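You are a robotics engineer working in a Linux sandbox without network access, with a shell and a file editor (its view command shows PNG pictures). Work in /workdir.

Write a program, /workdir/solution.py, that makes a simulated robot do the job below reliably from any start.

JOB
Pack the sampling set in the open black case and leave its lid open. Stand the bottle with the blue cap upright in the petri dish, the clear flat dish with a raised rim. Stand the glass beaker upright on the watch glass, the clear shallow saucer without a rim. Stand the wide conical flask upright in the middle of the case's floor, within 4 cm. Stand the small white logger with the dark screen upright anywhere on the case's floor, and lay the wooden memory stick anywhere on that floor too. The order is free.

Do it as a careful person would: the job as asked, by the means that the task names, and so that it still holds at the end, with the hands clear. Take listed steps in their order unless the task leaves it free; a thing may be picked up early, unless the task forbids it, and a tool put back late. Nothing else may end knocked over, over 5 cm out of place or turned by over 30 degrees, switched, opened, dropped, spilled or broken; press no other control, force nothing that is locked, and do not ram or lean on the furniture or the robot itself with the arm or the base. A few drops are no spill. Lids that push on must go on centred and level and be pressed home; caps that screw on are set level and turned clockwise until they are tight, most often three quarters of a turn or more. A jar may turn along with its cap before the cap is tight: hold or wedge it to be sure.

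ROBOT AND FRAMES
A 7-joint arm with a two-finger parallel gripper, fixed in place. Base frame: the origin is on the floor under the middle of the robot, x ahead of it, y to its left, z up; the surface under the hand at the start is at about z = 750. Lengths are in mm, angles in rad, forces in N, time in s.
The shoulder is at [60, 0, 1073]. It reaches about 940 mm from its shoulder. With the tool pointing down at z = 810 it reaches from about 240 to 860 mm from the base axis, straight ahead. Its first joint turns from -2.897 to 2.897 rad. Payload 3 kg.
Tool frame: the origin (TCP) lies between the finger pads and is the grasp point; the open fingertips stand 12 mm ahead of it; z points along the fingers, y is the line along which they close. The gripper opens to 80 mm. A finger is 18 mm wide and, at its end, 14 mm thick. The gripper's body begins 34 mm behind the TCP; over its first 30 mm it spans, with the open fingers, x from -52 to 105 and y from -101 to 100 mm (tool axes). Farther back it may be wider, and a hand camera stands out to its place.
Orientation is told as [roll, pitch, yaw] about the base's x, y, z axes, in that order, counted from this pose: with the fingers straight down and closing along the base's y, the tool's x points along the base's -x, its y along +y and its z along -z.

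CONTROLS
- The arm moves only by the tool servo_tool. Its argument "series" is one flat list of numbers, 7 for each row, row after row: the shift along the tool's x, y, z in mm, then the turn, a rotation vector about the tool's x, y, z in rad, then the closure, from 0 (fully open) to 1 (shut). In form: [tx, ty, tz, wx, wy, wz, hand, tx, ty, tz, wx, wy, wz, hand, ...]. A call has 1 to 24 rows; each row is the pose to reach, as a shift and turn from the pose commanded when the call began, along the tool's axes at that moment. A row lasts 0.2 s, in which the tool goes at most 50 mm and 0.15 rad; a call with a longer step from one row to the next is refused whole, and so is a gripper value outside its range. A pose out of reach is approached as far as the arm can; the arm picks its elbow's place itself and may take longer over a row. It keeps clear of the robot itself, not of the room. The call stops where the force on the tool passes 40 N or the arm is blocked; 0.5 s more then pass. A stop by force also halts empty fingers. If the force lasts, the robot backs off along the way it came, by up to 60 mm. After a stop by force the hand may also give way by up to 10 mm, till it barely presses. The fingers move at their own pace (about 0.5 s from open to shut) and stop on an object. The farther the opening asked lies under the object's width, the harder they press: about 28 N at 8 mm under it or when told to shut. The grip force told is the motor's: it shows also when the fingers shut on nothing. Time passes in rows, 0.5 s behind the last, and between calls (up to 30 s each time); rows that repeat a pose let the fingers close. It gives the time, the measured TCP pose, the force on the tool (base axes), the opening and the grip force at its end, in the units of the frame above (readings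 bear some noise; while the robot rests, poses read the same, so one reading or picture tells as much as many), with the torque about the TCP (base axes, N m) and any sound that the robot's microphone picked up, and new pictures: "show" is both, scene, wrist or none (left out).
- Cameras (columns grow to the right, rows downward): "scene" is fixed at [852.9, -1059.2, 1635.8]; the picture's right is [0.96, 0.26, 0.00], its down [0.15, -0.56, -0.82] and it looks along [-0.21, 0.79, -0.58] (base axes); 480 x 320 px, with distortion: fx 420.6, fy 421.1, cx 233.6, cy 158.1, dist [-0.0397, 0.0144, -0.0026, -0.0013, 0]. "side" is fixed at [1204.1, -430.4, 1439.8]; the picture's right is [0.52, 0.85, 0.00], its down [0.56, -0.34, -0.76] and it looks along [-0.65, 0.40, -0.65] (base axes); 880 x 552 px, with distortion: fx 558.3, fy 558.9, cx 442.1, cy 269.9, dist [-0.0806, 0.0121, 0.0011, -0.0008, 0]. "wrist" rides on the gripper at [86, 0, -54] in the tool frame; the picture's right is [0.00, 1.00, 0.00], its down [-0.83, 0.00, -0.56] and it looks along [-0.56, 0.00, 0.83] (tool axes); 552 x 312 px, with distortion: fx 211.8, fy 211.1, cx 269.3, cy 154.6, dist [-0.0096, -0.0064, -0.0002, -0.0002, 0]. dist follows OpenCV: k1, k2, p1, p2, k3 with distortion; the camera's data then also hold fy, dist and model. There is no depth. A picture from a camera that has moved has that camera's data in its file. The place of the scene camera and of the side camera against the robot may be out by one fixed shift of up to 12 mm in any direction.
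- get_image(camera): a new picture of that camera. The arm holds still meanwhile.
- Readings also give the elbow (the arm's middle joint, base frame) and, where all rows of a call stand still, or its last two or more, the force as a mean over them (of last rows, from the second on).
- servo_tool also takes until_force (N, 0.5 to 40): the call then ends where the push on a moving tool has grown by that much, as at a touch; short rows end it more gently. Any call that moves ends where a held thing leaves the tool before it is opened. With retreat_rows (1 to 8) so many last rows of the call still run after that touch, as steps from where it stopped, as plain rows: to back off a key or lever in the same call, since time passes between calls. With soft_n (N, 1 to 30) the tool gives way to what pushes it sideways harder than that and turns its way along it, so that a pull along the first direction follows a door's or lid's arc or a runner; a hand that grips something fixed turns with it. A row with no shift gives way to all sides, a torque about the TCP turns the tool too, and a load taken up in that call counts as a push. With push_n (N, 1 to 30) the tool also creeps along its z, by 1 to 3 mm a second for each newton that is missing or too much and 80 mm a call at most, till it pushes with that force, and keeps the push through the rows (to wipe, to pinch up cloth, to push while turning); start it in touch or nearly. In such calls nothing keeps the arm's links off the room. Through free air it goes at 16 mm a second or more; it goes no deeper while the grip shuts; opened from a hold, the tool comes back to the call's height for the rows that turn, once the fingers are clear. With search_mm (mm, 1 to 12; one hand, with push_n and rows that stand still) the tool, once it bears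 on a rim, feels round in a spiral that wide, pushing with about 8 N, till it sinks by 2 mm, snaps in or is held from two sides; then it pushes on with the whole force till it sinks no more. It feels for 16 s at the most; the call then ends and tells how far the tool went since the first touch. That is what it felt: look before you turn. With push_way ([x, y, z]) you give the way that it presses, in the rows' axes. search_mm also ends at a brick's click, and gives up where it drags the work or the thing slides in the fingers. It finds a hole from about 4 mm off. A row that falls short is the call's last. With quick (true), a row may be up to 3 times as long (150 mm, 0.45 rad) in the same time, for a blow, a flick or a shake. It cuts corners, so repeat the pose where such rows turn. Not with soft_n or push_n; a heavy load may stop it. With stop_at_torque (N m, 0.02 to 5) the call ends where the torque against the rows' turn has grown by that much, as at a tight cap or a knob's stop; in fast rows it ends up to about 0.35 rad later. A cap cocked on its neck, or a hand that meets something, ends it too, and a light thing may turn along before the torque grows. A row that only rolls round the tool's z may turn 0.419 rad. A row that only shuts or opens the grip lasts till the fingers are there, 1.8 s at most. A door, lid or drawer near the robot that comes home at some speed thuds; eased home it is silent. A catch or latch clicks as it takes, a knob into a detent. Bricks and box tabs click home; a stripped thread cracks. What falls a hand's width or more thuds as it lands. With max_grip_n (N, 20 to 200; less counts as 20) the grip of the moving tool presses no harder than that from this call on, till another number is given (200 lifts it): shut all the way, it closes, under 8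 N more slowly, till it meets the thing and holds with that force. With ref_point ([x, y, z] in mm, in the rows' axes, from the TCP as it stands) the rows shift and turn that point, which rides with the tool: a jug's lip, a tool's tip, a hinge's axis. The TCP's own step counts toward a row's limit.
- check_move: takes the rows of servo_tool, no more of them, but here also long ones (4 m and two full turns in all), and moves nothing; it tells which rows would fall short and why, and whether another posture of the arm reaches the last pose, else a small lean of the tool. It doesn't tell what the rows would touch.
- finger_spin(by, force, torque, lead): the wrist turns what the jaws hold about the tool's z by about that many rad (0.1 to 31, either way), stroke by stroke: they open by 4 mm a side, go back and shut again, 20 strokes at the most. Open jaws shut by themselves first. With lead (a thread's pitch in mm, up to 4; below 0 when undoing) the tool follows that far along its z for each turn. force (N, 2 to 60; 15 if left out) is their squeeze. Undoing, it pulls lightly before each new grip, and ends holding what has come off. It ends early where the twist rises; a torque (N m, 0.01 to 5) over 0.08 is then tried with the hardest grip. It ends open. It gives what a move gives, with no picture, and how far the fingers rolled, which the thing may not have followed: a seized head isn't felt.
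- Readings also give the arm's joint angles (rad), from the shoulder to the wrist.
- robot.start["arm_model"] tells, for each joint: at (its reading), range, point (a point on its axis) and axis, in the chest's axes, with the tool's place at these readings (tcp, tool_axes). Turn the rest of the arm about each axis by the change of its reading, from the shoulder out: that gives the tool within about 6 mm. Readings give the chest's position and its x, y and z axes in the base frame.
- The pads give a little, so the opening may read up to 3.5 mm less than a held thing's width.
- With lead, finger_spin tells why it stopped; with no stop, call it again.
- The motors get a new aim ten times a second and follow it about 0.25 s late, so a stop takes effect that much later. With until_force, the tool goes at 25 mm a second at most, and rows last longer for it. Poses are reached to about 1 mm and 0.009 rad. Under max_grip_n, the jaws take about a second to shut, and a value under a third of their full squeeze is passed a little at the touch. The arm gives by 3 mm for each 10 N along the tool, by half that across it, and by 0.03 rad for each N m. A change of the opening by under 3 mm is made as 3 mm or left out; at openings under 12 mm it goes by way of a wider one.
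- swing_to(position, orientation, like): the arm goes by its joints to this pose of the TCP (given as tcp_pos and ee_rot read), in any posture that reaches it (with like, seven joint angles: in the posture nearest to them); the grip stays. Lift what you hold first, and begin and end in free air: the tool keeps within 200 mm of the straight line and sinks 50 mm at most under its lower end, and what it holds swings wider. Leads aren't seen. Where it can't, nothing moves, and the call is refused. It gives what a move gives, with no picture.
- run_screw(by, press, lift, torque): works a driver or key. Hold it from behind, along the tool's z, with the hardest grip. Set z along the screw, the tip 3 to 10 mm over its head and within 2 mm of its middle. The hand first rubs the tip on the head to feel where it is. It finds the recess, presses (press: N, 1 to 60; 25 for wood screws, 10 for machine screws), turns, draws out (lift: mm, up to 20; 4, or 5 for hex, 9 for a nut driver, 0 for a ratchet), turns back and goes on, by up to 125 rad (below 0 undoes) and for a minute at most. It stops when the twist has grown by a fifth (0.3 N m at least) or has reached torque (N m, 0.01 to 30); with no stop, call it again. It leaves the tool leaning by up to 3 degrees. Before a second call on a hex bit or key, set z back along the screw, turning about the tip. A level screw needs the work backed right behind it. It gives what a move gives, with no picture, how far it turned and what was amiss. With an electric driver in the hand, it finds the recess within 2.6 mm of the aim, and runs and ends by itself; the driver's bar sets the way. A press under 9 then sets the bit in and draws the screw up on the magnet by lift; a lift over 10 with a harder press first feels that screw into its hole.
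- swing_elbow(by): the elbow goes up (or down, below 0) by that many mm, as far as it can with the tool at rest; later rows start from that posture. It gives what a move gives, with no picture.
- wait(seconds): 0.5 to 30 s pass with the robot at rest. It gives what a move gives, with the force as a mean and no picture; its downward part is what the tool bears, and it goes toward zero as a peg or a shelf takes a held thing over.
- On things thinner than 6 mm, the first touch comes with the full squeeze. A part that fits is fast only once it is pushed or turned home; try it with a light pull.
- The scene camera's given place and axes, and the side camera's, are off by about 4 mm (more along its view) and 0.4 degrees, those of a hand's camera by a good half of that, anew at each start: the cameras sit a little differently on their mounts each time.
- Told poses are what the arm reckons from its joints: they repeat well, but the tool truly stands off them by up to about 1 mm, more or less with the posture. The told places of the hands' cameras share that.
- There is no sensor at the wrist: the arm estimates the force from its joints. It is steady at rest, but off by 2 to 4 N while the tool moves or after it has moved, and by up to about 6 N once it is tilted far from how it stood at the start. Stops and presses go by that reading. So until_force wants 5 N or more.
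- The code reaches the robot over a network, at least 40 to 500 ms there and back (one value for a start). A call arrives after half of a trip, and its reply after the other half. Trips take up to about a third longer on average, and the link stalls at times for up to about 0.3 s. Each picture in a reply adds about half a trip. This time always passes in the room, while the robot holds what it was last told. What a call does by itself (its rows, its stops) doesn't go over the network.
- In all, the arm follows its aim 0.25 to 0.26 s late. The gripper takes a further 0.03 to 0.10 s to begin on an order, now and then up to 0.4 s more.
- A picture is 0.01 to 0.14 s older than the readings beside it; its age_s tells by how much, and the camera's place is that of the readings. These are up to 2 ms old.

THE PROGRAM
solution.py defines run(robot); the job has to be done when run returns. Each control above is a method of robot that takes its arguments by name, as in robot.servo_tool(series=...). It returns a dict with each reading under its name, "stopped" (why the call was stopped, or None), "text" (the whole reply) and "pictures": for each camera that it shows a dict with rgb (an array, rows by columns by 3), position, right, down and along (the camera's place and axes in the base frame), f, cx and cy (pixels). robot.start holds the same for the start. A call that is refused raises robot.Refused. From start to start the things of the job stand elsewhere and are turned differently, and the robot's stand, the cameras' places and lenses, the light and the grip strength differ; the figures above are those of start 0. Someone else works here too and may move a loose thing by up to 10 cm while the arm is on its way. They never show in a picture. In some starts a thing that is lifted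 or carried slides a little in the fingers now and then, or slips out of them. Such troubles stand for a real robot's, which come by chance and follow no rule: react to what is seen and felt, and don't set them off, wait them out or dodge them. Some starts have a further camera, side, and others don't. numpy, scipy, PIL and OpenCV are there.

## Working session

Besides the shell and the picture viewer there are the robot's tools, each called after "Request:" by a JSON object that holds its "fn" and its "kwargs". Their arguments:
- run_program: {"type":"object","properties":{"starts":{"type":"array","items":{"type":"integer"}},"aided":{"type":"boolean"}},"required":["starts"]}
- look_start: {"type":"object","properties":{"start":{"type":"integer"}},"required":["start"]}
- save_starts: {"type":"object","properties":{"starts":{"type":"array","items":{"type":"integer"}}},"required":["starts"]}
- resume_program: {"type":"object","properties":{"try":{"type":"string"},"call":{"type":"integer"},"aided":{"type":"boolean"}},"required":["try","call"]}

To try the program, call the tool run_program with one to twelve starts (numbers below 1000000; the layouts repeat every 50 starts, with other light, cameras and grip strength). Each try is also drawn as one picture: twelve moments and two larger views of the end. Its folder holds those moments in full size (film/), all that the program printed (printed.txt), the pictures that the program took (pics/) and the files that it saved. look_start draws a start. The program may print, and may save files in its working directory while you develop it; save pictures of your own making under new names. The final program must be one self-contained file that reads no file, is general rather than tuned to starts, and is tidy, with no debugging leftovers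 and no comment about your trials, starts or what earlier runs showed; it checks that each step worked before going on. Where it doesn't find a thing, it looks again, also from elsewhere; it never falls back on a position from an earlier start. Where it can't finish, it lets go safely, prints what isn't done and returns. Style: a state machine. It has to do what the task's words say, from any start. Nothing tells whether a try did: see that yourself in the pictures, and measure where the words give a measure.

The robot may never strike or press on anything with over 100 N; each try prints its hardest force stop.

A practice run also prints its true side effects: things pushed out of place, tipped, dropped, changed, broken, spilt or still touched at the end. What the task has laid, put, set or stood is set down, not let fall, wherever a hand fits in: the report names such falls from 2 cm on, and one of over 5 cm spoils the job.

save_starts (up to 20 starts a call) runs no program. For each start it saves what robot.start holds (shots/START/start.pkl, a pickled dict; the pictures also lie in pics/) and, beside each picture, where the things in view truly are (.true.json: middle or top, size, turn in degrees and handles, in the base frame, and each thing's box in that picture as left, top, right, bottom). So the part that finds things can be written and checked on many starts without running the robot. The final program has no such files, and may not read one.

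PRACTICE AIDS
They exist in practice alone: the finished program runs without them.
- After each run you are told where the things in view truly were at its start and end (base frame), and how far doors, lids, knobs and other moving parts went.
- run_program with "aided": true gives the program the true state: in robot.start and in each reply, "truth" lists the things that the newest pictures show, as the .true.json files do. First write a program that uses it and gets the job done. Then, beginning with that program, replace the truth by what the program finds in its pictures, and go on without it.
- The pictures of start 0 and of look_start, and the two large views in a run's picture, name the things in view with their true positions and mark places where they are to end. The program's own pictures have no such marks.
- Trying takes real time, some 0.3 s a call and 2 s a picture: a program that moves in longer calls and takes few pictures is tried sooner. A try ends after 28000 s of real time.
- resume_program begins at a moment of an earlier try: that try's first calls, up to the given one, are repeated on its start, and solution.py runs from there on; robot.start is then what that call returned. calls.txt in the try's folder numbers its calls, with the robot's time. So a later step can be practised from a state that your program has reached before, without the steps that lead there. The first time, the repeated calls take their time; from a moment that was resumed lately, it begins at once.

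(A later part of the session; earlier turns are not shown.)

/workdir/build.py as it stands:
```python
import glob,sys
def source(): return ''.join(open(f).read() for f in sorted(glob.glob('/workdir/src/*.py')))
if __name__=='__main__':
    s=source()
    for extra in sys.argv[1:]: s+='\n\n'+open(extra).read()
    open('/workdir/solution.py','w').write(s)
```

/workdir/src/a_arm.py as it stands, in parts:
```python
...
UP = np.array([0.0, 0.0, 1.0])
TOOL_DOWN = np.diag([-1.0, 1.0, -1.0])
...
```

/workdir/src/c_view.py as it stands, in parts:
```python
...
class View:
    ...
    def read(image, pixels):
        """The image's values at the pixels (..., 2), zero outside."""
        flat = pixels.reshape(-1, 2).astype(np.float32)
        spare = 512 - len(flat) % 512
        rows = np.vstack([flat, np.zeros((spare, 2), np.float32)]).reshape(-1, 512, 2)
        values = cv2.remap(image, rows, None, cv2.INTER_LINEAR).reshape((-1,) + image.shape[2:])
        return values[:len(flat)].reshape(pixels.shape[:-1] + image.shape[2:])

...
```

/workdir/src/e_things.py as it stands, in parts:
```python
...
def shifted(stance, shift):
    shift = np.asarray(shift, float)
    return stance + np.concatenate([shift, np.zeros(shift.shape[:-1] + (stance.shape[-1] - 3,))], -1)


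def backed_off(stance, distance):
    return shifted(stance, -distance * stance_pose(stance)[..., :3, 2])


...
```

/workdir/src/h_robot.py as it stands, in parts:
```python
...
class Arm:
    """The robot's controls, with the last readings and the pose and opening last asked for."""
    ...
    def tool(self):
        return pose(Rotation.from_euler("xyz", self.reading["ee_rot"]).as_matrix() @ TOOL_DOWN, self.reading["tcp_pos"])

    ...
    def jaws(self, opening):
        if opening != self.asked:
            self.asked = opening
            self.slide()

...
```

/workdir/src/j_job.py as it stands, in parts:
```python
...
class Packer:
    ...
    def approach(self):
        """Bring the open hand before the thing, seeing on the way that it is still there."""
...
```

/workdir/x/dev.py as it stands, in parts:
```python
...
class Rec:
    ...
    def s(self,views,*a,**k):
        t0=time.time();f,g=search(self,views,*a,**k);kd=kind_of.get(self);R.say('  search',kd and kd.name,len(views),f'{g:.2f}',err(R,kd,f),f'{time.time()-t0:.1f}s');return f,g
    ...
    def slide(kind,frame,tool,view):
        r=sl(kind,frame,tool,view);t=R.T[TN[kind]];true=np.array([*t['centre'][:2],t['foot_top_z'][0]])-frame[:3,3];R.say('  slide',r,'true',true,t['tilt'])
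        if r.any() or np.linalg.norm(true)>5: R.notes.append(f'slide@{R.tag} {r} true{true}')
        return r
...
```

```bash
cd /workdir && cat src/e_things.py src/b_shapes.py
```

```text
# ---------------------------------------------------------------- the things and how they are held

def stance_pose(stance):
    """Tool poses for stances: rows of x, y, z, yaw and tilt."""
    return pose(tool_axes(stance[..., 3], stance[..., 4]), stance[..., :3])


def stance_of(tool):
    yaw = np.arctan2(-tool[0, 1], tool[1, 1])
    return np.array([*tool[:3, 3], yaw, np.arctan2(*-(turn(2, -yaw) @ tool[:3, 2])[::2])])


def stance_at(spot, grip):
    """The stances that take things at spots (x, y, z, yaw) by grips, which are stances in their frames."""
    spot, grip = np.asarray(spot, float), np.asarray(grip, float)
    at = spot[..., :3] + (turn(2, spot[..., 3]) @ grip[..., :3, None])[..., 0]
    return np.concatenate([at, np.stack(np.broadcast_arrays(spot[..., 3] + grip[..., 3], grip[..., 4]), -1)], -1)


def spot_frame(spot):
    return flat_pose(*np.moveaxis(np.asarray(spot, float), -1, 0))


def spot_of(frame):
    return np.array([*frame[:3, 3], yaw_of(frame)])


def shifted(stance, shift):
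    shift = np.asarray(shift, float)
    return stance + np.concatenate([shift, np.zeros(shift.shape[:-1] + (stance.shape[-1] - 3,))], -1)


def backed_off(stance, distance):
    return shifted(stance, -distance * stance_pose(stance)[..., :3, 2])


class Grip:
    """One way to hold a thing: the stances that do it, the width held and how much it is disliked."""

    def __init__(self, yaws, tilt, height, width, opening, cost, back=0.0):
        yaws = np.asarray(yaws, float)
        self.stances = np.column_stack([back * np.cos(yaws), back * np.sin(yaws), np.full(len(yaws), height),
                                        yaws, np.full(len(yaws), tilt)])
        self.width, self.opening, self.cost = width, opening, cost


class Kind:
    """A thing's looks, its shape as solids and as balls in the frame of its foot, and its grips."""

    def __init__(self, name, looks, solids, cover=None, grips=()):
        self.name, self.looks, self.solids, self.cover = name, looks, solids, cover
        self.radius, self.height = solids[0].half[:2].min(), solids[-1].frame[2, 3] + solids[-1].half[2]
        self.grips = [g for g in grips if clearance(
            apply(stance_pose(g.stances[:1]), PALM_BALLS[:, :3]), PALM_BALLS[:, 3], solids)[0] > 3]


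def round_cover(*rings):
    """Balls that line a round thing, ring by ring of radius and height."""
    return np.vstack([balls(ring(r - 6, z, 16 if r > 25 else 8), 6) for r, z in rings])


def block_cover(half_x, half_y, height, radius):
    steps = [np.linspace(low + radius, high - radius, int((high - low) / (3 * radius)) + 2)
             for low, high in ((-half_x, half_x), (-half_y, half_y), (0, height))]
    return balls(np.unique(grid(*steps), axis=0), radius + 0.5)


ALL_YAWS = np.radians(np.arange(0, 360, 15))
ALONG, ACROSS = np.array([0, np.pi]), np.array([QUARTER, -QUARTER])


def tilts(*degrees):
    return np.radians(sorted({sign * d for d in degrees for sign in (1, -1)}))


BOTTLE = Kind("bottle", BOTTLE_LOOKS, [Cone(0, 100, 35, 35), Cone(100, 116, 35, 22), Cone(116, 142, 23.5, 23.5)],
              round_cover((35, 6), (35, 24), (35, 42), (35, 60), (35, 78), (35, 96), (23.5, 122), (23.5, 136)),
              [Grip(ALL_YAWS, t, 130, 47, 76, abs(t)) for t in tilts(0, 10, 20, 30, 45, 60)])
BEAKER = Kind("beaker", BEAKER_LOOKS, [Cone(0, 95, 35.5, 35.5)],
              round_cover((35, 6), (35, 24), (35, 42), (35, 60), (35, 76), (39, 89)),
              [Grip(ALL_YAWS, t, 80 + 6 * abs(t), 69, 80, 2 * abs(t)) for t in tilts(0, 8, 15, 22, 30, 38)])
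FLASK = Kind("flask", FLASK_LOOKS, [Cone(0, 14, 42, 42), Cone(14, 105, 42, 17), Cone(105, 145, 18, 18)],
             round_cover((42, 6), (40, 22), (35, 40), (29, 62), (23, 85), (18, 110), (18, 139)),
             [Grip(ALL_YAWS, t, 126, 35, 70, abs(t)) for t in tilts(0, 15, 30, 45, 60)])
LOGGER = Kind("logger", LOGGER_LOOKS, [Block((-34, -14, 0), (34, 14, 70)), Block((-26, -14, 70), (26, 14, 78))],
              block_cover(34, 14, 76, 6),
              [Grip(ALONG, t, 58, 28, 60, abs(t), np.clip(22 * t, -17, 17)) for t in tilts(0, 15, 30, 42, 52, 62, 72)]
              + [Grip(ACROSS, t, 55, 68, 80, 0.7 + abs(t)) for t in tilts(0, 15, 30, 42, 52, 62, 72)])
STICK = Kind("wooden memory stick", STICK_LOOKS, [Block((-10.5, -32, 0), (10.5, 32, 10))], block_cover(10.5, 32, 10, 4.5),
             [Grip(yaws, t, 1.5 + 12 * np.cos(t) + 8 * abs(np.sin(t)), width, opening, cost + abs(t))
              for yaws, width, opening, cost in ((ACROSS, 21, 40, 0), (ACROSS, 21, 29, 0.6), (ALONG, 64, 78, 2))
              for t in tilts(0, 12, 24, 36, 48)])
WHITE_STICK = Kind("white memory stick", WHITE_STICK_LOOKS, [Block((-9.5, -22.5, 0), (9.5, 22.5, 8))])
PETRI = Kind("petri dish", PETRI_LOOKS, [Cone(0, 14, 44, 44)])
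WATCH_GLASS = Kind("watch glass", WATCH_GLASS_LOOKS, [Cone(0, 13, 40, 40)])
BOX = Kind("black box", None, [Block((-76, -27, 0), (76, 27, 87))], block_cover(76, 27, 87, 9),
           [Grip(ALONG, t, 70, 50, 80, abs(t)) for t in tilts(0, 15, 30)])

PACKING_ORDER = [STICK, LOGGER, BEAKER, BOTTLE, FLASK]
DISH_FOR = {BOTTLE: PETRI, BEAKER: WATCH_GLASS}
SEAT = {PETRI: 4.0, WATCH_GLASS: 9.0}


# ---------------------------------------------------------------- solids

class Block:
    """A box between two corners, given in some frame."""

    def __init__(self, low, high, frame=np.eye(4)):
        low, high = np.array(low, float), np.array(high, float)
        self.half = (high - low) / 2
        self.frame = frame @ pose(at=(low + high) / 2)

    def placed(self, frame):
        return Block(-self.half, self.half, frame @ self.frame)

    def local(self, points):
        return (points - self.frame[:3, 3]) @ self.frame[:3, :3]

    def distance(self, points):
        p = self.local(points)
        a, b, c = (np.abs(p[..., k]) - self.half[k] for k in range(3))
        outside = np.sqrt(np.maximum(a, 0) ** 2 + np.maximum(b, 0) ** 2 + np.maximum(c, 0) ** 2)
        return outside + np.minimum(np.maximum(np.maximum(a, b), c), 0)

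    def hides(self, eye, points):
        """Whether the block lies between the eye and each point."""
        a = self.local(eye)
        way = self.local(points) - a
        way = np.where(np.abs(way) < 1e-6, 1e-6, way)
        near, far = (-self.half - a) / way, (self.half - a) / way
        enter, leave = np.minimum(near, far).max(-1), np.maximum(near, far).min(-1)
        return (enter < leave) & (leave > 0) & (enter < 1)


class Cone(Block):
    """A round solid about a frame's z, from one height and radius to another."""

    def __init__(self, z0, z1, r0, r1, frame=np.eye(4)):
        wide = max(r0, r1)
        super().__init__((-wide, -wide, z0), (wide, wide, z1), frame)
        self.radii = r0, r1

    def placed(self, frame):
        return Cone(-self.half[2], self.half[2], *self.radii, frame @ self.frame)

    def distance(self, points):
        p = self.local(points)
        slope = (self.radii[1] - self.radii[0]) / (2 * self.half[2])
        radius = np.mean(self.radii) + slope * np.clip(p[..., 2], -self.half[2], self.half[2])
        a = (np.hypot(p[..., 0], p[..., 1]) - radius) / np.hypot(1, slope)
        b = np.abs(p[..., 2]) - self.half[2]
        return np.hypot(np.maximum(a, 0), np.maximum(b, 0)) + np.minimum(np.maximum(a, b), 0)

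    def hides(self, eye, points):
        return self.distance(eye + np.multiply.outer(np.linspace(0, 1, 40), points - eye)).min(0) < 0


def placed(solids, frame):
    return [s.placed(frame) for s in solids]


def above(solids, level):
    """Those of the solids that rise over the level, and over the floor of the case."""
    return [s for s in solids if s.frame[2, 3] + s.half[2] > max(level, FLOOR_LEVEL) + 1]


def clearance(centres, radii, solids, cap=40.0):
    """The least gap, up to cap, between each set of balls (..., n, 3) and the solids."""
    gap = np.full(centres.shape[:-2], cap)
    if not centres.size:
        return gap
    middle = centres.mean(-2)
    spread = (np.linalg.norm(centres - middle[..., None, :], axis=-1) + radii).max(-1)
    for solid in solids:
        near = solid.distance(middle) - spread < gap
        if near.any():
            gap[near] = np.minimum(gap[near], (solid.distance(centres[near]) - radii).min(-1))
    return gap


def ring(radius, z, count=48):
    angle = np.arange(count) * 2 * np.pi / count
    return np.column_stack([radius * np.cos(angle), radius * np.sin(angle), np.full(count, float(z))])


def rounded(half_x, half_y, radius, *levels):
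    """The corners of a slab with rounded upright edges."""
    arc = ring(radius, 0, 24) @ turn(2, 1e-3).T
    plan = arc + np.sign(arc) * (half_x - radius, half_y - radius, 0)
    plan = np.vstack([plan, plan * (1, -1, 1), plan * (-1, 1, 1)])
    return np.vstack([plan + z * UP for z in levels])


def segment(a, b, count):
    return np.linspace(np.array(a, float), np.array(b, float), count)


# ---------------------------------------------------------------- sizes of the furniture and the case

BENCH_Z = 750.0
BENCH = Block((-2000, -2000, -100), (2000, 2000, 0), pose(at=(0, 0, BENCH_Z)))

# The workstation's frame lies on the bench at the computer's front left corner, y towards the wall.
COMPUTER_TOP = 96.0
COMPUTER = Block((0, 0, 0), (338, 298, COMPUTER_TOP))
KEYBOARD = Block((-223, -87, 0), (223, 87, 22), flat_pose(74, -119, 0, 0.025))
MONITOR = Block((-150, 0, 0), (480, 50, 385), pose(turn(0, -0.06), (0, 198, 180)))
ANALYSER = Block((-1100, -240, 0), (-350, 420, 460))
WORKSTATION = [
    COMPUTER, MONITOR, ANALYSER,
    Block((-155, -212, 0), (303, -25, 28)),
    Block((300, -202, 0), (400, -22, 38)),
    Block((140, 215, 0), (205, 280, 300)),
    Block((-1100, -140, 460), (-330, 420, 900)),
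    Block((-400, 30, 440), (-120, 420, 900)),
    Block((-400, 250, 0), (1200, 500, 1000)),
    Block((455, -560, 0), (1200, -140, 45)),
    Block((640, -560, 0), (1200, -140, 130)),
]

# The case's frame lies on the bench under its middle, y towards the hinge.
FLOOR_Z = 4.0
FLOOR_LEVEL = BENCH_Z + FLOOR_Z
CASE_BODY = Block((-145, -125, 0), (145, 125, 40))
CASE_WALLS = [Block((-145, -125, 0), (145, -119, 40)), Block((-145, 119, 0), (145, 125, 40)),
              Block((-145, -125, 0), (-139, 125, 40)), Block((139, -125, 0), (145, 125, 40))]
CASE_FLOOR = Block((-145, -125, -20), (145, 125, FLOOR_Z))
HINGE = pose(turn(0, np.radians(-100)), (0, 125, 58))
LID = Block((-145, -250, -18), (145, 0, 0), HINGE)
LID_CATCH = Block((-40, -262, -18), (40, -250, 0), HINGE)
```

```bash
cd /workdir && cat lib.py && cat > t33.py <<'E'
import pickle,glob,numpy as np,re,sys
np.set_printoptions(suppress=True,precision=0,linewidth=200)
from collections import Counter
C=Counter()
for d in sorted(glob.glob('runs/0*_start*')):
    try: L=open(d+'/log.txt').read()
    except: continue
    n=len(re.findall(r'^carry',L,re.M));s=len(re.findall('held thing left',L))
    notes=[l for l in L.split('\n') if l.startswith('SUMMARY')]
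    sl=re.findall(r'slide@[^;]*',notes[0]) if notes else ''
    mv=re.findall(r'moved [^;]*@approach[^;]*',notes[0]) if notes else ''
    if s or sl or mv: print(d[5:],n,'out',s,sl,[m[:50] for m in mv])
    C[d[5:8]]+=1
print(C)
E
python t33.py; ls runs/015_start208 runs/015_start208/film; head -c 1500 runs/015_start208/printed.txt
```

```text
import build,time,sys,os
from util import *
exec(compile(build.source(),'all','exec'))
np.set_printoptions(suppress=True,linewidth=200,precision=2)
def sviews(s,cams=('scene','side','wrist')):
    d=start(s);return [View(d['pictures'][c],np.array(d['joint angles']),d['opening'],told_frame(d['pictures'][c]) if c=='wrist' else None) for c in cams]
def wrap(a): return (a+np.pi)%(2*np.pi)-np.pi
def truecase(s):
    c,a=casepose(truth(s));return flat_pose(c[0],c[1],750,a)
def rtool(r): return pose(Rotation.from_euler("xyz", r["ee_rot"]).as_matrix() @ TOOL_DOWN, r["tcp_pos"])
def shots(run,tags=None):
    "pictures of a recorded run: dicts with view, tag, truth, tool, opening, n"
    log=pickle.load(open(f'/workdir/runs/{run}/log.pkl','rb'));out=[];last=None;r=log[0][2];T={}
    M=camera_mount(r['pictures']['wrist'],np.array(r['joint angles']),rtool(r),r['opening'])
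    for n,(name,args,r,tag) in enumerate(log):
        if 'time' in r: last=r
        T={**T,**{t['name']:t for t in r.get('truth',[])}}
        for c,p in (r.get('pictures') or {}).items():
            if tags and not any((tag or 'start').endswith(t) for t in tags): continue
            v=View(p,np.array(last['joint angles']),last['opening'],rtool(last)@M if c=='wrist' else None)
            out.append(dict(view=v,cam=c,tag=tag or 'start',truth={t['name']:t for t in r.get('truth',[])},all=T,n=n,opening=last['opening'],joints=np.array(last['joint angles']),tool=rtool(last)))
    return out
def bgr(v,g=.7): return np.ascontiguousarray(gam(v.rgb[...,::-1].astype(np.uint8),g))
def runs(*pre): return [r for r in sorted(os.listdir('/workdir/runs')) if r[:3] in pre and os.path.exists(f'/workdir/runs/{r}/log.pkl')]
def tc(S):
    for sh in S:
        if 'tool case' in sh['truth']:
            t=sh['truth']['tool case'];c=t.get('centre',t.get('top'));return flat_pose(c[0],c[1],750,np.radians(t['yaw']))
def tframe(t): return flat_pose(*t['centre'][:2],t['foot_top_z'][0],np.radians(t['yaw']))
def alltruth(s):
    T={}
    for k in (s%50,s%50+50):
        if os.path.exists(f'/workdir/shots/{k}'): T={**truth(k),**T}
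    return T
def truews(s,T=None):
    T={**alltruth(s),**(T or {})}
    if 'space key' in T:
        k=np.array(T['space key']['centre']);a=0 if k[1]>400 else -np.pi/4
        return flat_pose(*(k-turn(2,a)@[355-360,424-582,0])[:2],750,a)
KN={k.name:k for k in PACKING_ORDER+[WHITE_STICK,PETRI,WATCH_GLASS,BOX]}
def lworld(run,tag=None,i=-1):
    "World as the program knew it when it entered a state"
    W=pickle.load(open(f'/workdir/runs/{run}/worlds.pkl','rb'));d=[x for x in W if tag is None or x['tag'].startswith(tag)][i];w=World()
    w.workstation,w.case,w.spots,w.packed,w.unseen=d['ws'],d['case'],{KN[k]:v for k,v in d['spots'].items()},{KN[k] for k in d['packed']},[]
    w.box=[Block(-h,h,f) for h,f in d['box']]
    if w.box: w.spots[BOX]=Footprint(w.box).spot
    return w,d
008_start108 3 out 0 [] ['moved tool case 16 tNone @approach beaker', 'moved tool case 16 t0 @approach beaker', 'moved tool case 16 tNone @approach beaker', 'moved tool case 16 tNone @approach bottle', 'moved tool case 16 t0 @approach bottle', 'moved vial cap 43 t0 @approach bottle', 'moved vial cap 43 t0 @approach bottle', 'moved tool case 16 tNone @approach bottle', 'moved tool case 16 t0 @approach bottle', 'moved tool case 16 tNone @approach bottle', 'moved tool case 16 t0 @approach bottle', 'moved tool case 16 tNone @approach flask', 'moved tool case 16 t0 @approach flask', 'moved vial cap 43 t0 @approach flask', 'moved tool case 16 tNone @approach flask', 'moved tool case 16 t0 @approach flask', 'moved tool case 16 tNone @approach flask', 'moved tool case 16 t0 @approach flask']
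009_start101 4 out 0 [] ['moved lab beaker 56 t0 @approach beaker']
009_start103 5 out 0 [] ['moved conical flask 67 t0 @approach flask']
009_start119 5 out 0 [] ['moved lab beaker 74 t0 @approach beaker']
012_start128 3 out 0 ['slide@try_hold beaker [  0.4   0.1 -14.8] true[  0.8   0.6 -17. ]'] ['moved lab beaker 89 t0 @approach beaker']
012_start151 4 out 0 ['slide@aim stick [ 0. -0. -0.] true[ 2.2 -0.6 -6. ]', 'slide@set_down stick [ 0. -0. -0.] true[ 2.2 -0.3 -5.1]', 'slide@aim stick [ 0. -0. -0.] true[ 2.2 -0.6 -5. ]'] []
012_start168 9 out 0 ['slide@aim stick [ 0. -0. -0.] true[ 0.3  0.7 -7. ]', 'slide@set_down stick [ 0. -0. -0.] true[ 0.9  1.3 -6.9]', 'slide@aim stick [ 0. -0. -0.] true[ 1.3  0.7 -7. ]', 'slide@set_down stick [ 0. -0. -0.] true[ 0.4  0.6 -6.7]', 'slide@aim stick [ 0. -0. -0.] true[ 0.3  0.7 -7. ]', 'slide@set_down stick [-0.  0.  0.] true[ 0.1  0.7 -6.5]', 'slide@aim stick [ 0. -0. -0.] true[ 0.3  0.7 -7. ]', 'slide@set_down stick [ 0. -0. -0.] true[ 0.3  0.6 -6.6]', 'slide@aim stick [ 0. -0. -0.] true[ 0.3  0.7 -7. ]', 'slide@set_down stick [-0.  0.  0.] true[ 0.9  0.8 -6.2]', 'slide@aim stick [ 3.  -1.6 -7.7] true[ 0.3  0.7 -7. ]'] []
013_start117 7 out 2 ['slide@try_hold flask [ -0.4   1.7 -28.4] true[ -1.1   0.9 -25. ]'] ['moved conical flask 86 t0 @approach flask', 'moved conical flask 6 t0 @approach flask']
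013_start128 6 out 2 [] []
013_start221 7 out 0 ['slide@try_hold beaker [  2.6   0.2 -15.5] true[ -1.4  -0.3 -18. ]', 'slide@try_hold flask [ -0.3  -1.  -26. ] true[ -0.5  -0.1 -24. ]', 'slide@try_hold flask [  0.1   0.2 -16.1] true[ -0.5   1.3 -14. ]'] ['moved lab beaker 86 t0 @approach beaker']
013_start222 5 out 2 ['slide@aim stick [ 0.  0. -0.] true[-1.  1. -8.]'] []
014_start205 4 out 0 [] ['moved lab beaker 52 t0 @approach beaker']
014_start206 5 out 0 [] ['moved lab beaker 49 t0 @approach beaker', 'moved lab beaker 16 t0 @approach beaker']
014_start211 8 out 0 ['slide@try_hold logger [ -2.3   0.9 -16.1] true[ -2.3   0.  -20. ]'] []
014_start216 5 out 2 [] []
014_start229 5 out 0 [] ['moved lab beaker 67 t0 @approach beaker', 'moved lab beaker 14 t0 @approach beaker']
014_start247 5 out 0 [] ['moved wooden memory stick 30 t0 @approach stick']
014_start249 5 out 0 ['slide@try_hold bottle [ -0.5  -2.  -19.4] true[ -0.5  -1.1 -19. ]'] []
015_start208 5 out 2 [] []
015_start224 6 out 2 [] []
015_start227 5 out 0 [] ['moved conical flask 69 t0 @approach flask']
015_start230 5 out 2 [] []
015_start232 5 out 2 [] []
015_start234 5 out 2 [] ['moved conical flask 80 t0 @approach flask']
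015_start305 4 out 2 [] []
Counter({'014': 12, '015': 12, '007': 10, '009': 8, '010': 8, '012': 8, '013': 8, '006': 3, '008': 2, '011': 1})
runs/015_start208:
calls.txt
film
film.png
log.pkl
log.txt
pics
printed.txt
solution.py
worlds.pkl

runs/015_start208/film:
00_0s.png
01_26s.png
02_51s.png
03_71s.png
04_97s.png
05_124s.png
06_158s.png
07_198s.png
08_248s.png
09_294s.png
10_368s.png
11_434s.png
Not done: bottle
```

```bash
cd /workdir && sed -n 95,104p runs/015_start208/calls.txt | cut -c1-200 && cat > x/lift.py <<'E'
def run(robot):
    np.set_printoptions(suppress=True,precision=1,linewidth=250)
    r=robot.start
    R=Rotation.from_euler("xyz", r["ee_rot"]).as_matrix() @ TOOL_DOWN
    w=r['opening'];cl=1-(w-10.5)/80
    up=R.T@UP
    def show():
        p=robot.get_image(camera='wrist');q=robot.get_image(camera='scene')
        for t in {t['name']:t for t in q['truth']+p['truth']}.values():
            if t['name'] in('water bottle','lab beaker','conical flask','room logger'): print('   ',t['name'],t['centre'],t['foot_top_z'],t['tilt'])
    r=robot.servo_tool(series=[v for k in range(1,17) for v in [*(up*10*k),0,0,0,cl]])
    print(r['time'],r['tcp_pos'],r['opening'],r['stopped'],r['text'].split('\n')[-1]);show()
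    robot.wait(seconds=3);show()
E
python build.py x/lift.py
```

```text
95 188.3 s get_image
96 190.8 s servo_tool
97 192.1 s servo_tool
98 193.8 s servo_tool
99 194.2 s get_image
100 196.5 s swing_to
101 198.2 s servo_tool
102 201.2 s swing_to
103 204.7 s swing_to
104 205.1 s get_image
```

View /workdir/runs/015_start232/film.png

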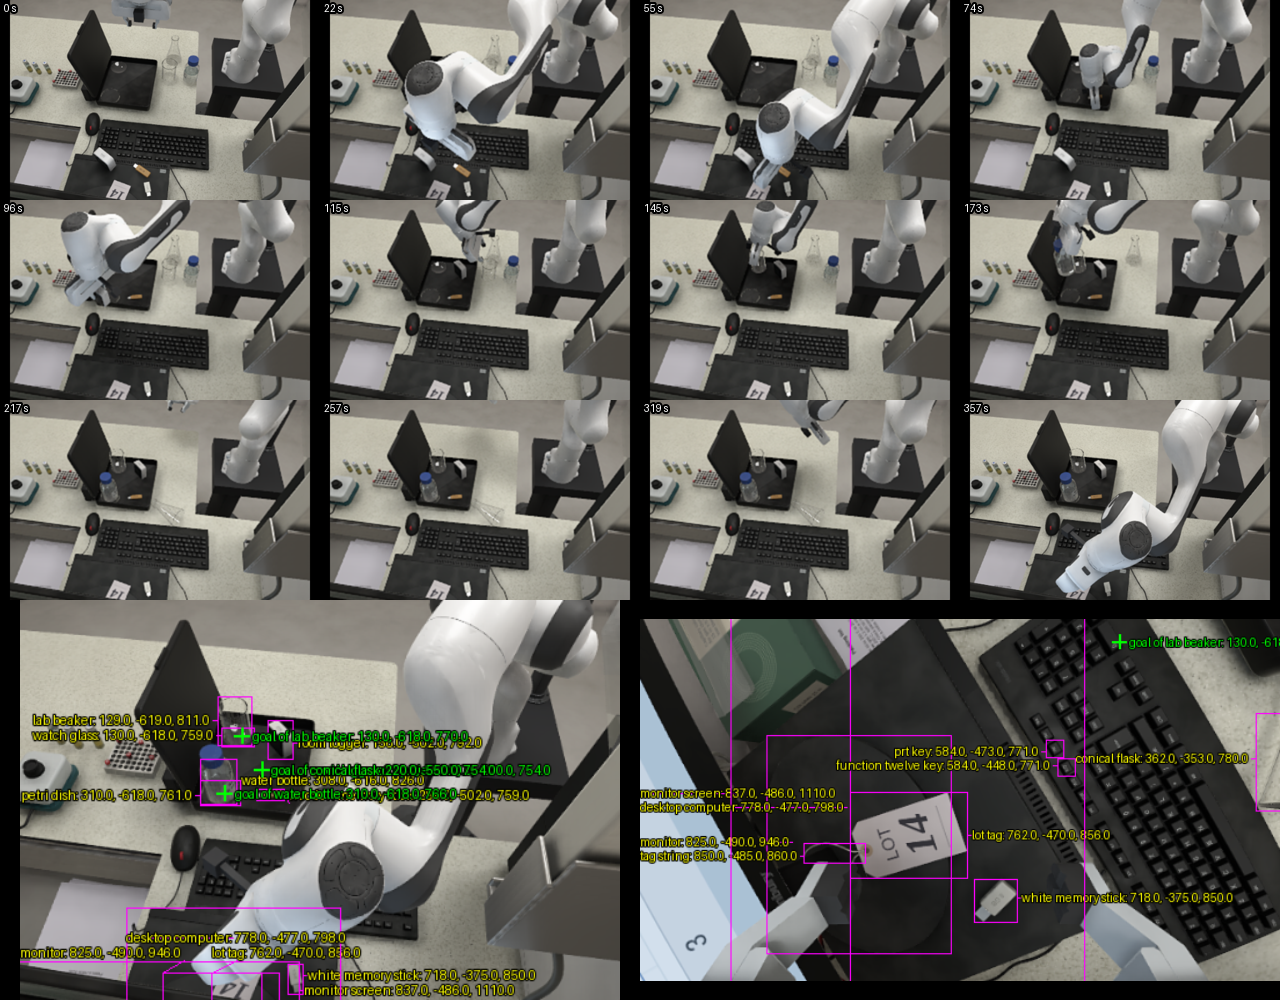

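Request:
{"fn": "resume_program", "kwargs": {"try": "015_start208", "call": 98, "aided": true}}

```text
start 208: the program ran to its end; ended at 202 s after 6 calls; force stops 0; side effects: water bottle was dropped, not set down; picture: runs/016_start208/film.png
truly, at the start (base frame, mm): wooden memory stick middle [374.0, 680.0, 851.0], turned -8.0 degrees; tool case top [600.0, 170.0, 754.0], turned -90.0 degrees; room logger middle [647.0, 623.0, 884.0], turned -17.0 degrees; water bottle middle [399.0, 56.0, 818.0], turned -84.0 degrees; petri dish middle [668.0, 260.0, 761.0], turned 0.0 degrees; lab beaker middle [318.0, 245.0, 797.0], turned -25.0 degrees; watch glass middle [668.0, 80.0, 759.0], turned 0.0 degrees; conical flask middle [354.0, -112.0, 822.0], turned -85.0 degrees; cap middle [399.0, 56.0, 879.0], turned -84.0 degrees; tool case lid middle [738.0, 170.0, 933.0], turned to 100.0 degrees (shut 0.0, open 100.0)
truly, at the end (base frame, mm): wooden memory stick middle [551.0, 89.0, 759.0], turned 75.0 degrees; tool case top [600.0, 170.0, 754.0], turned -90.0 degrees; room logger middle [536.0, 249.0, 792.0], turned 105.0 degrees; water bottle middle [396.0, 49.0, 818.0], turned -79.0 degrees; petri dish middle [668.0, 260.0, 761.0], turned 0.0 degrees; lab beaker middle [669.0, 79.0, 811.0], turned 150.0 degrees; watch glass middle [668.0, 80.0, 759.0], turned 0.0 degrees; conical flask middle [354.0, -112.0, 822.0], turned -85.0 degrees; cap middle [396.0, 49.0, 879.0], turned -79.0 degrees; logger key middle [536.0, 249.0, 831.0], slid to -0.0 (shut 0.0, open 2.0); tool case middle [600.0, 170.0, 770.0], turned -90.0 degrees; tool case lid middle [738.0, 170.0, 933.0], turned to 100.0 degrees (shut 0.0, open 100.0);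 10 mm spanner middle [740.0, 224.0, 842.0], turned 92.0 degrees; small black box middle [752.0, 218.0, 792.0], turned -90.0 degrees; space key middle [355.0, 424.0, 771.0], slid to -0.0 (shut 0.0, open 3.0); second alt key middle [426.0, 426.0, 771.0], slid to -0.0 (shut 0.0, open 3.0)
truly, parts that move: tool case lid turns from 0 (shut) to 100 (open) degrees: 100 at the start, 100 to 100 on the way, 100 at the end; second alt key slides from 0 (shut) to 3 (open) mm: -0 at the start, -0 to -0 on the way, -0 at the end; space key slides from 0 (shut) to 3 (open) mm: -0 at the start, -0 to -0 on the way, -0 at the end; sys key slides from 0 (shut) to 3 (open) mm: -0 at the start, -0 to -0 on the way, -0 at the end; menu key slides from 0 (shut) to 3 (open) mm: -0 at the start, -0 to -0 on the way, -0 at the end; logger key slides from 0 (shut) to 2 (open) mm: -0 at the start, -0 to -0 on the way, -0 at the end; monitor screen turns from 0 (shut) to 14 (open) degrees: -0 at the start, -0.1 to -0 on the way, -0.1 at the end; prt key slides from 0 (shut) to 3 (open) mm: -0 at the start, -0 to -0 on the way, -0 at the end
195.8 [399.5, 56.2, 966.8] 36.0 stopped in row 7: the held thing left the tool; the commanded pose is now the measured one stopped in row 7: the held thing left the tool; the commanded pose is now the measured one
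    room logger [536.0, 249.0, 792.0] [754.0, 830.0] 0
    water bottle [396.0, 49.0, 818.0] [750.0, 886.0] 0
    lab beaker [669.0, 79.0, 811.0] [763.0, 859.0] 0
    conical flask [354.0, -112.0, 822.0] [750.0, 895.0] 0
    room logger [536.0, 249.0, 792.0] [754.0, 830.0] 0
    water bottle [396.0, 49.0, 818.0] [750.0, 886.0] 0
    lab beaker [669.0, 79.0, 811.0] [763.0, 859.0] 0
    conical flask [354.0, -112.0, 822.0] [750.0, 895.0] 0
```

Request:
{"fn": "resume_program", "kwargs": {"try": "015_start234", "call": 74, "aided": true}}

```text
start 234: the program ran to its end; ended at 123 s after 6 calls; force stops 0; side effects: beaker tipped; picture: runs/017_start234/film.png
truly, at the start (base frame, mm): wooden memory stick middle [672.0, 206.0, 851.0], turned -34.0 degrees; tool case top [509.0, -268.0, 754.0], turned -135.0 degrees; room logger middle [851.0, -12.0, 884.0], turned -46.0 degrees; water bottle middle [273.0, -213.0, 818.0], turned -159.0 degrees; petri dish middle [621.0, -253.0, 761.0], turned -45.0 degrees; lab beaker middle [399.0, -122.0, 797.0], turned -135.0 degrees; watch glass middle [494.0, -380.0, 759.0], turned -45.0 degrees; conical flask middle [287.0, -390.0, 822.0], turned 73.0 degrees; cap middle [273.0, -213.0, 879.0], turned -159.0 degrees; tool case lid middle [607.0, -366.0, 933.0], turned to 100.0 degrees (shut 0.0, open 100.0)
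truly, at the end (base frame, mm): wooden memory stick middle [521.0, -189.0, 759.0], turned -90.0 degrees; tool case top [509.0, -268.0, 754.0], turned -135.0 degrees; room logger middle [430.0, -280.0, 792.0], turned -75.0 degrees; water bottle middle [273.0, -213.0, 818.0], turned -159.0 degrees; petri dish middle [621.0, -253.0, 761.0], turned -45.0 degrees; lab beaker middle [-293.0, 390.0, 34.0], turned -177.0 degrees; watch glass middle [494.0, -380.0, 759.0], turned -45.0 degrees; conical flask middle [287.0, -390.0, 822.0], turned 73.0 degrees; cap middle [273.0, -213.0, 879.0], turned -159.0 degrees; logger key middle [430.0, -280.0, 831.0], slid to -0.0 (shut 0.0, open 2.0); tool case middle [509.0, -268.0, 770.0], turned -135.0 degrees; second alt key middle [567.0, 35.0, 771.0], slid to -0.0 (shut 0.0, open 3.0); sys key middle [585.0, 19.0, 771.0], slid to -0.0 (shut 0.0, open 3.0); space key middle [516.0, 84.0, 771.0], slid to -0.0 (shut 0.0, open 3.0); menu key middle [602.0, 2.0, 771.0], slid to -0.0 (shut 0.0, open 3.0); second ctrl key middle [619.0, -14.0, 771.0], slid to -0.0 (shut 0.0, open 3.0)
truly, parts that move: tool case lid turns from 0 (shut) to 100 (open) degrees: 100 at the start, 100 to 100 on the way, 100 at the end; space key slides from 0 (shut) to 3 (open) mm: -0 at the start, -0 to -0 on the way, -0 at the end; second alt key slides from 0 (shut) to 3 (open) mm: -0 at the start, -0 to -0 on the way, -0 at the end; sys key slides from 0 (shut) to 3 (open) mm: -0 at the start, -0 to -0 on the way, -0 at the end; menu key slides from 0 (shut) to 3 (open) mm: -0 at the start, -0 to -0 on the way, -0 at the end; alt key slides from 0 (shut) to 3 (open) mm: -0 at the start, -0 to -0 on the way, -0 at the end; pad zero key slides from 0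 (shut) to 3 (open) mm: -0 at the start, -0 to -0 on the way, -0 at the end; right key slides from 0 (shut) to 3 (open) mm: -0 at the start, -0 to -0 on the way, -0 at the end
118.7 [397.6, -122.5, 912.5] 57.7 stopped in row 6: the held thing left the tool; the commanded pose is now the measured one stopped in row 6: the held thing left the tool; the commanded pose is now the measured one
    room logger [430.0, -280.0, 792.0] [754.0, 830.0] 0
    water bottle [273.0, -213.0, 818.0] [750.0, 886.0] 0
    lab beaker [309.0, -107.0, 787.0] [737.0, 837.0] 88
    conical flask [287.0, -390.0, 822.0] [750.0, 895.0] 0
    room logger [430.0, -280.0, 792.0] [754.0, 830.0] 0
    water bottle [273.0, -213.0, 818.0] [750.0, 886.0] 0
    lab beaker [-226.0, 392.0, 34.0] [-18.0, 86.0] 89
    conical flask [287.0, -390.0, 822.0] [750.0, 895.0] 0
```

```bash
cd /workdir && cat > x/lift.py <<'E'
NAME,ASK='lab beaker',66
def run(robot):
    np.set_printoptions(suppress=True,precision=1,linewidth=250)
    r=robot.start
    R=Rotation.from_euler("xyz", r["ee_rot"]).as_matrix() @ TOOL_DOWN
    cl=1-ASK/80
    up=R.T@UP
    def show(r):
        for t in r['truth']:
            if t['name']==NAME: print(r['time'],r['tcp_pos'],r['force'],r['opening'],r['finger_force'],r['stopped'] and 'STOP','|',t['centre'],t['tilt'],t['yaw'])
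    show(robot.servo_tool(series=[0,0,0,0,0,0,cl],show='scene'))
    for n in range(7):
        r=robot.servo_tool(series=[v for k in range(1,3) for v in [*(up*8*k),0,0,0,cl]],show='scene');show(r)
        if r['stopped'] or r['finger_force']<3: break
    show(robot.servo_tool(series=[0,0,0,0,0,0,cl]*8,show='scene'))
E
python build.py x/lift.py
```

```text
(no output)
```

Request:
{"fn": "resume_program", "kwargs": {"try": "015_start234", "call": 72, "aided": true}}

```text
start 234: the program ran to its end; ended at 122 s after 5 calls; force stops 0; side effects: beaker tipped; picture: runs/018_start234/film.png
truly, at the start (base frame, mm): wooden memory stick middle [672.0, 206.0, 851.0], turned -34.0 degrees; tool case top [509.0, -268.0, 754.0], turned -135.0 degrees; room logger middle [851.0, -12.0, 884.0], turned -46.0 degrees; water bottle middle [273.0, -213.0, 818.0], turned -159.0 degrees; petri dish middle [621.0, -253.0, 761.0], turned -45.0 degrees; lab beaker middle [399.0, -122.0, 797.0], turned -135.0 degrees; watch glass middle [494.0, -380.0, 759.0], turned -45.0 degrees; conical flask middle [287.0, -390.0, 822.0], turned 73.0 degrees; cap middle [273.0, -213.0, 879.0], turned -159.0 degrees; tool case lid middle [607.0, -366.0, 933.0], turned to 100.0 degrees (shut 0.0, open 100.0)
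truly, at the end (base frame, mm): wooden memory stick middle [521.0, -190.0, 759.0], turned -90.0 degrees; tool case top [509.0, -268.0, 754.0], turned -135.0 degrees; room logger middle [430.0, -280.0, 792.0], turned -75.0 degrees; water bottle middle [273.0, -213.0, 818.0], turned -159.0 degrees; petri dish middle [621.0, -253.0, 761.0], turned -45.0 degrees; lab beaker middle [438.0, -62.0, 784.0], turned 132.0 degrees; watch glass middle [494.0, -380.0, 759.0], turned -45.0 degrees; conical flask middle [287.0, -390.0, 822.0], turned 73.0 degrees; cap middle [273.0, -213.0, 879.0], turned -159.0 degrees; logger key middle [430.0, -280.0, 831.0], slid to -0.0 (shut 0.0, open 2.0); tool case middle [509.0, -268.0, 770.0], turned -135.0 degrees; second alt key middle [567.0, 35.0, 771.0], slid to -0.0 (shut 0.0, open 3.0); sys key middle [585.0, 19.0, 771.0], slid to -0.0 (shut 0.0, open 3.0); space key middle [516.0, 84.0, 771.0], slid to -0.0 (shut 0.0, open 3.0); menu key middle [602.0, 2.0, 771.0], slid to -0.0 (shut 0.0, open 3.0); second ctrl key middle [619.0, -14.0, 771.0], slid to -0.0 (shut 0.0, open 3.0)
truly, parts that move: tool case lid turns from 0 (shut) to 100 (open) degrees: 100 at the start, 100 to 100 on the way, 100 at the end; space key slides from 0 (shut) to 3 (open) mm: -0 at the start, -0 to -0 on the way, -0 at the end; second alt key slides from 0 (shut) to 3 (open) mm: -0 at the start, -0 to -0 on the way, -0 at the end; sys key slides from 0 (shut) to 3 (open) mm: -0 at the start, -0 to -0 on the way, -0 at the end; menu key slides from 0 (shut) to 3 (open) mm: -0 at the start, -0 to -0 on the way, -0 at the end; alt key slides from 0 (shut) to 3 (open) mm: -0 at the start, -0 to -0 on the way, -0 at the end; pad zero key slides from 0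 (shut) to 3 (open) mm: -0 at the start, -0 to -0 on the way, -0 at the end; right key slides from 0 (shut) to 3 (open) mm: -0 at the start, -0 to -0 on the way, -0 at the end
115.8 [397.6, -122.4, 832.1] [-0.8, 0.9, 0.5] 68.2 17.8 None | [399.0, -122.0, 797.0] 0 -135.0
116.9 [398.2, -122.8, 847.1] [-1.0, 0.6, -1.2] 68.2 17.8 None | [399.0, -122.0, 813.0] 0 -135.0
118.0 [398.0, -122.8, 863.6] [0.0, 1.4, -1.2] 68.2 17.6 None | [399.0, -122.0, 829.0] 0 -135.0
119.6 [397.6, -123.0, 879.8] [0.7, 1.2, 0.4] 65.9 0.1 STOP | [433.0, -104.0, 806.0] 41 -131.0
121.8 [397.6, -122.9, 879.7] [0.6, 1.2, 0.4] 65.9 0.1 None | [422.0, -44.0, 785.0] 89 132.0
```

```bash
cd /workdir && cat > x/lift.py <<'E'
NAME,ASK,H,TILT,DYAW='lab beaker',66,82,0,0
def run(robot):
    np.set_printoptions(suppress=True,precision=1,linewidth=250)
    arm=Arm.__new__(Arm);arm.robot,arm.reading,arm.asked=robot,robot.start,80;arm.aim=arm.tool
    def show():
        r=arm.reading
        for t in robot.get_image(camera='scene')['truth']:
            if t['name']==NAME: print(r['time'],r['tcp_pos'],r['force'],r['opening'],r['finger_force'],r['stopped'] and 'STOP','|',t['centre'],t['tilt'],t['yaw']);return t
    t=show();s=arm.stance;print(np.degrees(s[3:]))
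    goal=np.array([*t['centre'][:2],t['foot_top_z'][0]+H,s[3]+np.radians(DYAW),np.radians(TILT)])
    arm.slide((backed_off(s,40),10),(backed_off(goal,50),10),(goal,6));arm.jaws(ASK);show()
    arm.slide((shifted(goal,130*UP),10));show()
    robot.wait(seconds=1);show()
E
python build.py x/lift.py
```

```text
(no output)
```

Request:
{"fn": "resume_program", "kwargs": {"try": "015_start234", "call": 72, "aided": true}}

```text
start 234: the program ran to its end; ended at 125 s after 8 calls; force stops 0; side effects: beaker is still touched; picture: runs/019_start234/film.png
truly, at the start (base frame, mm): wooden memory stick middle [672.0, 206.0, 851.0], turned -34.0 degrees; tool case top [509.0, -268.0, 754.0], turned -135.0 degrees; room logger middle [851.0, -12.0, 884.0], turned -46.0 degrees; water bottle middle [273.0, -213.0, 818.0], turned -159.0 degrees; petri dish middle [621.0, -253.0, 761.0], turned -45.0 degrees; lab beaker middle [399.0, -122.0, 797.0], turned -135.0 degrees; watch glass middle [494.0, -380.0, 759.0], turned -45.0 degrees; conical flask middle [287.0, -390.0, 822.0], turned 73.0 degrees; cap middle [273.0, -213.0, 879.0], turned -159.0 degrees; tool case lid middle [607.0, -366.0, 933.0], turned to 100.0 degrees (shut 0.0, open 100.0)
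truly, at the end (base frame, mm): wooden memory stick middle [521.0, -189.0, 759.0], turned -90.0 degrees; tool case top [509.0, -268.0, 754.0], turned -135.0 degrees; room logger middle [430.0, -280.0, 792.0], turned -75.0 degrees; water bottle middle [273.0, -213.0, 818.0], turned -159.0 degrees; petri dish middle [621.0, -253.0, 761.0], turned -45.0 degrees; lab beaker middle [401.0, -122.0, 928.0], turned -135.0 degrees; watch glass middle [494.0, -380.0, 759.0], turned -45.0 degrees; conical flask middle [287.0, -390.0, 822.0], turned 73.0 degrees; cap middle [273.0, -213.0, 879.0], turned -159.0 degrees; logger key middle [430.0, -280.0, 831.0], slid to -0.0 (shut 0.0, open 2.0); tool case middle [509.0, -268.0, 770.0], turned -135.0 degrees; second alt key middle [567.0, 35.0, 771.0], slid to -0.0 (shut 0.0, open 3.0); sys key middle [585.0, 19.0, 771.0], slid to -0.0 (shut 0.0, open 3.0); space key middle [516.0, 84.0, 771.0], slid to -0.0 (shut 0.0, open 3.0); menu key middle [602.0, 2.0, 771.0], slid to -0.0 (shut 0.0, open 3.0); second ctrl key middle [619.0, -14.0, 771.0], slid to -0.0 (shut 0.0, open 3.0)
truly, parts that move: tool case lid turns from 0 (shut) to 100 (open) degrees: 100 at the start, 100 to 100 on the way, 100 at the end; logger key slides from 0 (shut) to 2 (open) mm: -0 at the start, -0 to -0 on the way, -0 at the end; second alt key slides from 0 (shut) to 3 (open) mm: -0 at the start, -0 to -0 on the way, -0 at the end; sys key slides from 0 (shut) to 3 (open) mm: -0 at the start, -0 to -0 on the way, -0 at the end; space key slides from 0 (shut) to 3 (open) mm: -0 at the start, -0 to -0 on the way, -0 at the end; menu key slides from 0 (shut) to 3 (open) mm: -0 at the start, -0 to -0 on the way, -0 at the end; second ctrl key slides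 from 0 (shut) to 3 (open) mm: -0 at the start, -0 to -0 on the way, -0 at the end
114.6 [397.6, -122.4, 832.0] [-0.7, 0.9, 0.5] 80.0 0.1 None | [399.0, -122.0, 797.0] 0 -135.0
[ 90. -15.]
120.0 [399.6, -122.1, 831.4] [0.2, 0.2, -0.5] 68.2 18.1 None | [401.0, -122.0, 798.0] 0 -135.0
123.4 [399.6, -122.0, 961.7] [0.2, 0.5, -1.1] 68.2 17.8 None | [401.0, -122.0, 928.0] 0 -135.0
123.4 [399.6, -122.0, 961.7] [0.2, 0.5, -1.1] 68.2 17.8 None | [401.0, -122.0, 928.0] 0 -135.0
```

```bash
cd /workdir && cat > x/lift.py <<'E'
NAMES=('water bottle','lab beaker','conical flask','room logger')
def run(robot):
    np.set_printoptions(suppress=True,precision=1,linewidth=250)
    arm=Arm.__new__(Arm);arm.robot,arm.reading,arm.asked=robot,robot.start,80;arm.aim=arm.tool;p=arm.tool[:3,3]
    def show():
        r=arm.reading
        T=[t for t in robot.get_image(camera='scene')['truth'] if t['name'] in NAMES]
        t=min(T,key=lambda t:np.linalg.norm(t['centre']-p))
        print(r['time'],r['tcp_pos'],r['force'],r['opening'],r['finger_force'],r['stopped'] and 'STOP','|',t['name'],t['centre'],t['tilt'],t['yaw'])
    s=arm.stance
    arm.jaws(arm.opening-1.5);show()
    arm.slide((shifted(s,25*UP),8));show()
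    arm.slide((shifted(s,130*UP),8));show()
    robot.wait(seconds=1);show()
E
python build.py x/lift.py
```

```text
(no output)
```

Request:
{"fn": "resume_program", "kwargs": {"try": "015_start234", "call": 73, "aided": true}}

```text
start 234: the program ran to its end; ended at 124 s after 8 calls; force stops 0; side effects: beaker is still touched; picture: runs/020_start234/film.png
truly, at the start (base frame, mm): wooden memory stick middle [672.0, 206.0, 851.0], turned -34.0 degrees; tool case top [509.0, -268.0, 754.0], turned -135.0 degrees; room logger middle [851.0, -12.0, 884.0], turned -46.0 degrees; water bottle middle [273.0, -213.0, 818.0], turned -159.0 degrees; petri dish middle [621.0, -253.0, 761.0], turned -45.0 degrees; lab beaker middle [399.0, -122.0, 797.0], turned -135.0 degrees; watch glass middle [494.0, -380.0, 759.0], turned -45.0 degrees; conical flask middle [287.0, -390.0, 822.0], turned 73.0 degrees; cap middle [273.0, -213.0, 879.0], turned -159.0 degrees; tool case lid middle [607.0, -366.0, 933.0], turned to 100.0 degrees (shut 0.0, open 100.0)
truly, at the end (base frame, mm): wooden memory stick middle [521.0, -189.0, 759.0], turned -90.0 degrees; tool case top [509.0, -268.0, 754.0], turned -135.0 degrees; room logger middle [430.0, -280.0, 792.0], turned -75.0 degrees; water bottle middle [273.0, -213.0, 818.0], turned -159.0 degrees; petri dish middle [621.0, -253.0, 761.0], turned -45.0 degrees; lab beaker middle [399.0, -122.0, 927.0], turned -135.0 degrees; watch glass middle [494.0, -380.0, 759.0], turned -45.0 degrees; conical flask middle [287.0, -390.0, 822.0], turned 73.0 degrees; cap middle [273.0, -213.0, 879.0], turned -159.0 degrees; logger key middle [430.0, -280.0, 831.0], slid to -0.0 (shut 0.0, open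 2.0); tool case middle [509.0, -268.0, 770.0], turned -135.0 degrees; second alt key middle [567.0, 35.0, 771.0], slid to -0.0 (shut 0.0, open 3.0); sys key middle [585.0, 19.0, 771.0], slid to -0.0 (shut 0.0, open 3.0); space key middle [516.0, 84.0, 771.0], slid to -0.0 (shut 0.0, open 3.0); menu key middle [602.0, 2.0, 771.0], slid to -0.0 (shut 0.0, open 3.0); second ctrl key middle [619.0, -14.0, 771.0], slid to -0.0 (shut 0.0, open 3.0)
truly, parts that move: tool case lid turns from 0 (shut) to 100 (open) degrees: 100 at the start, 100 to 100 on the way, 100 at the end; logger key slides from 0 (shut) to 2 (open) mm: -0 at the start, -0 to -0 on the way, -0 at the end; second alt key slides from 0 (shut) to 3 (open) mm: -0 at the start, -0 to -0 on the way, -0 at the end; sys key slides from 0 (shut) to 3 (open) mm: -0 at the start, -0 to -0 on the way, -0 at the end; space key slides from 0 (shut) to 3 (open) mm: -0 at the start, -0 to -0 on the way, -0 at the end; menu key slides from 0 (shut) to 3 (open) mm: -0 at the start, -0 to -0 on the way, -0 at the end; second ctrl key slides from 0 (shut) to 3 (open) mm: -0 at the start, -0 to -0 on the way, -0 at the end
116.9 [397.6, -122.4, 832.1] [-0.9, 0.8, 0.5] 68.2 17.8 None | lab beaker [399.0, -122.0, 797.0] 0 -135.0
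118.5 [398.1, -122.6, 856.5] [-0.7, 0.8, -1.6] 68.2 18.2 None | lab beaker [399.0, -122.0, 822.0] 0 -135.0
122.2 [397.7, -123.1, 962.1] [-0.3, 0.7, -1.5] 68.2 18.3 None | lab beaker [399.0, -122.0, 927.0] 0 -135.0
122.2 [397.7, -123.1, 962.1] [-0.3, 0.7, -1.5] 68.2 18.3 None | lab beaker [399.0, -122.0, 927.0] 0 -135.0
```

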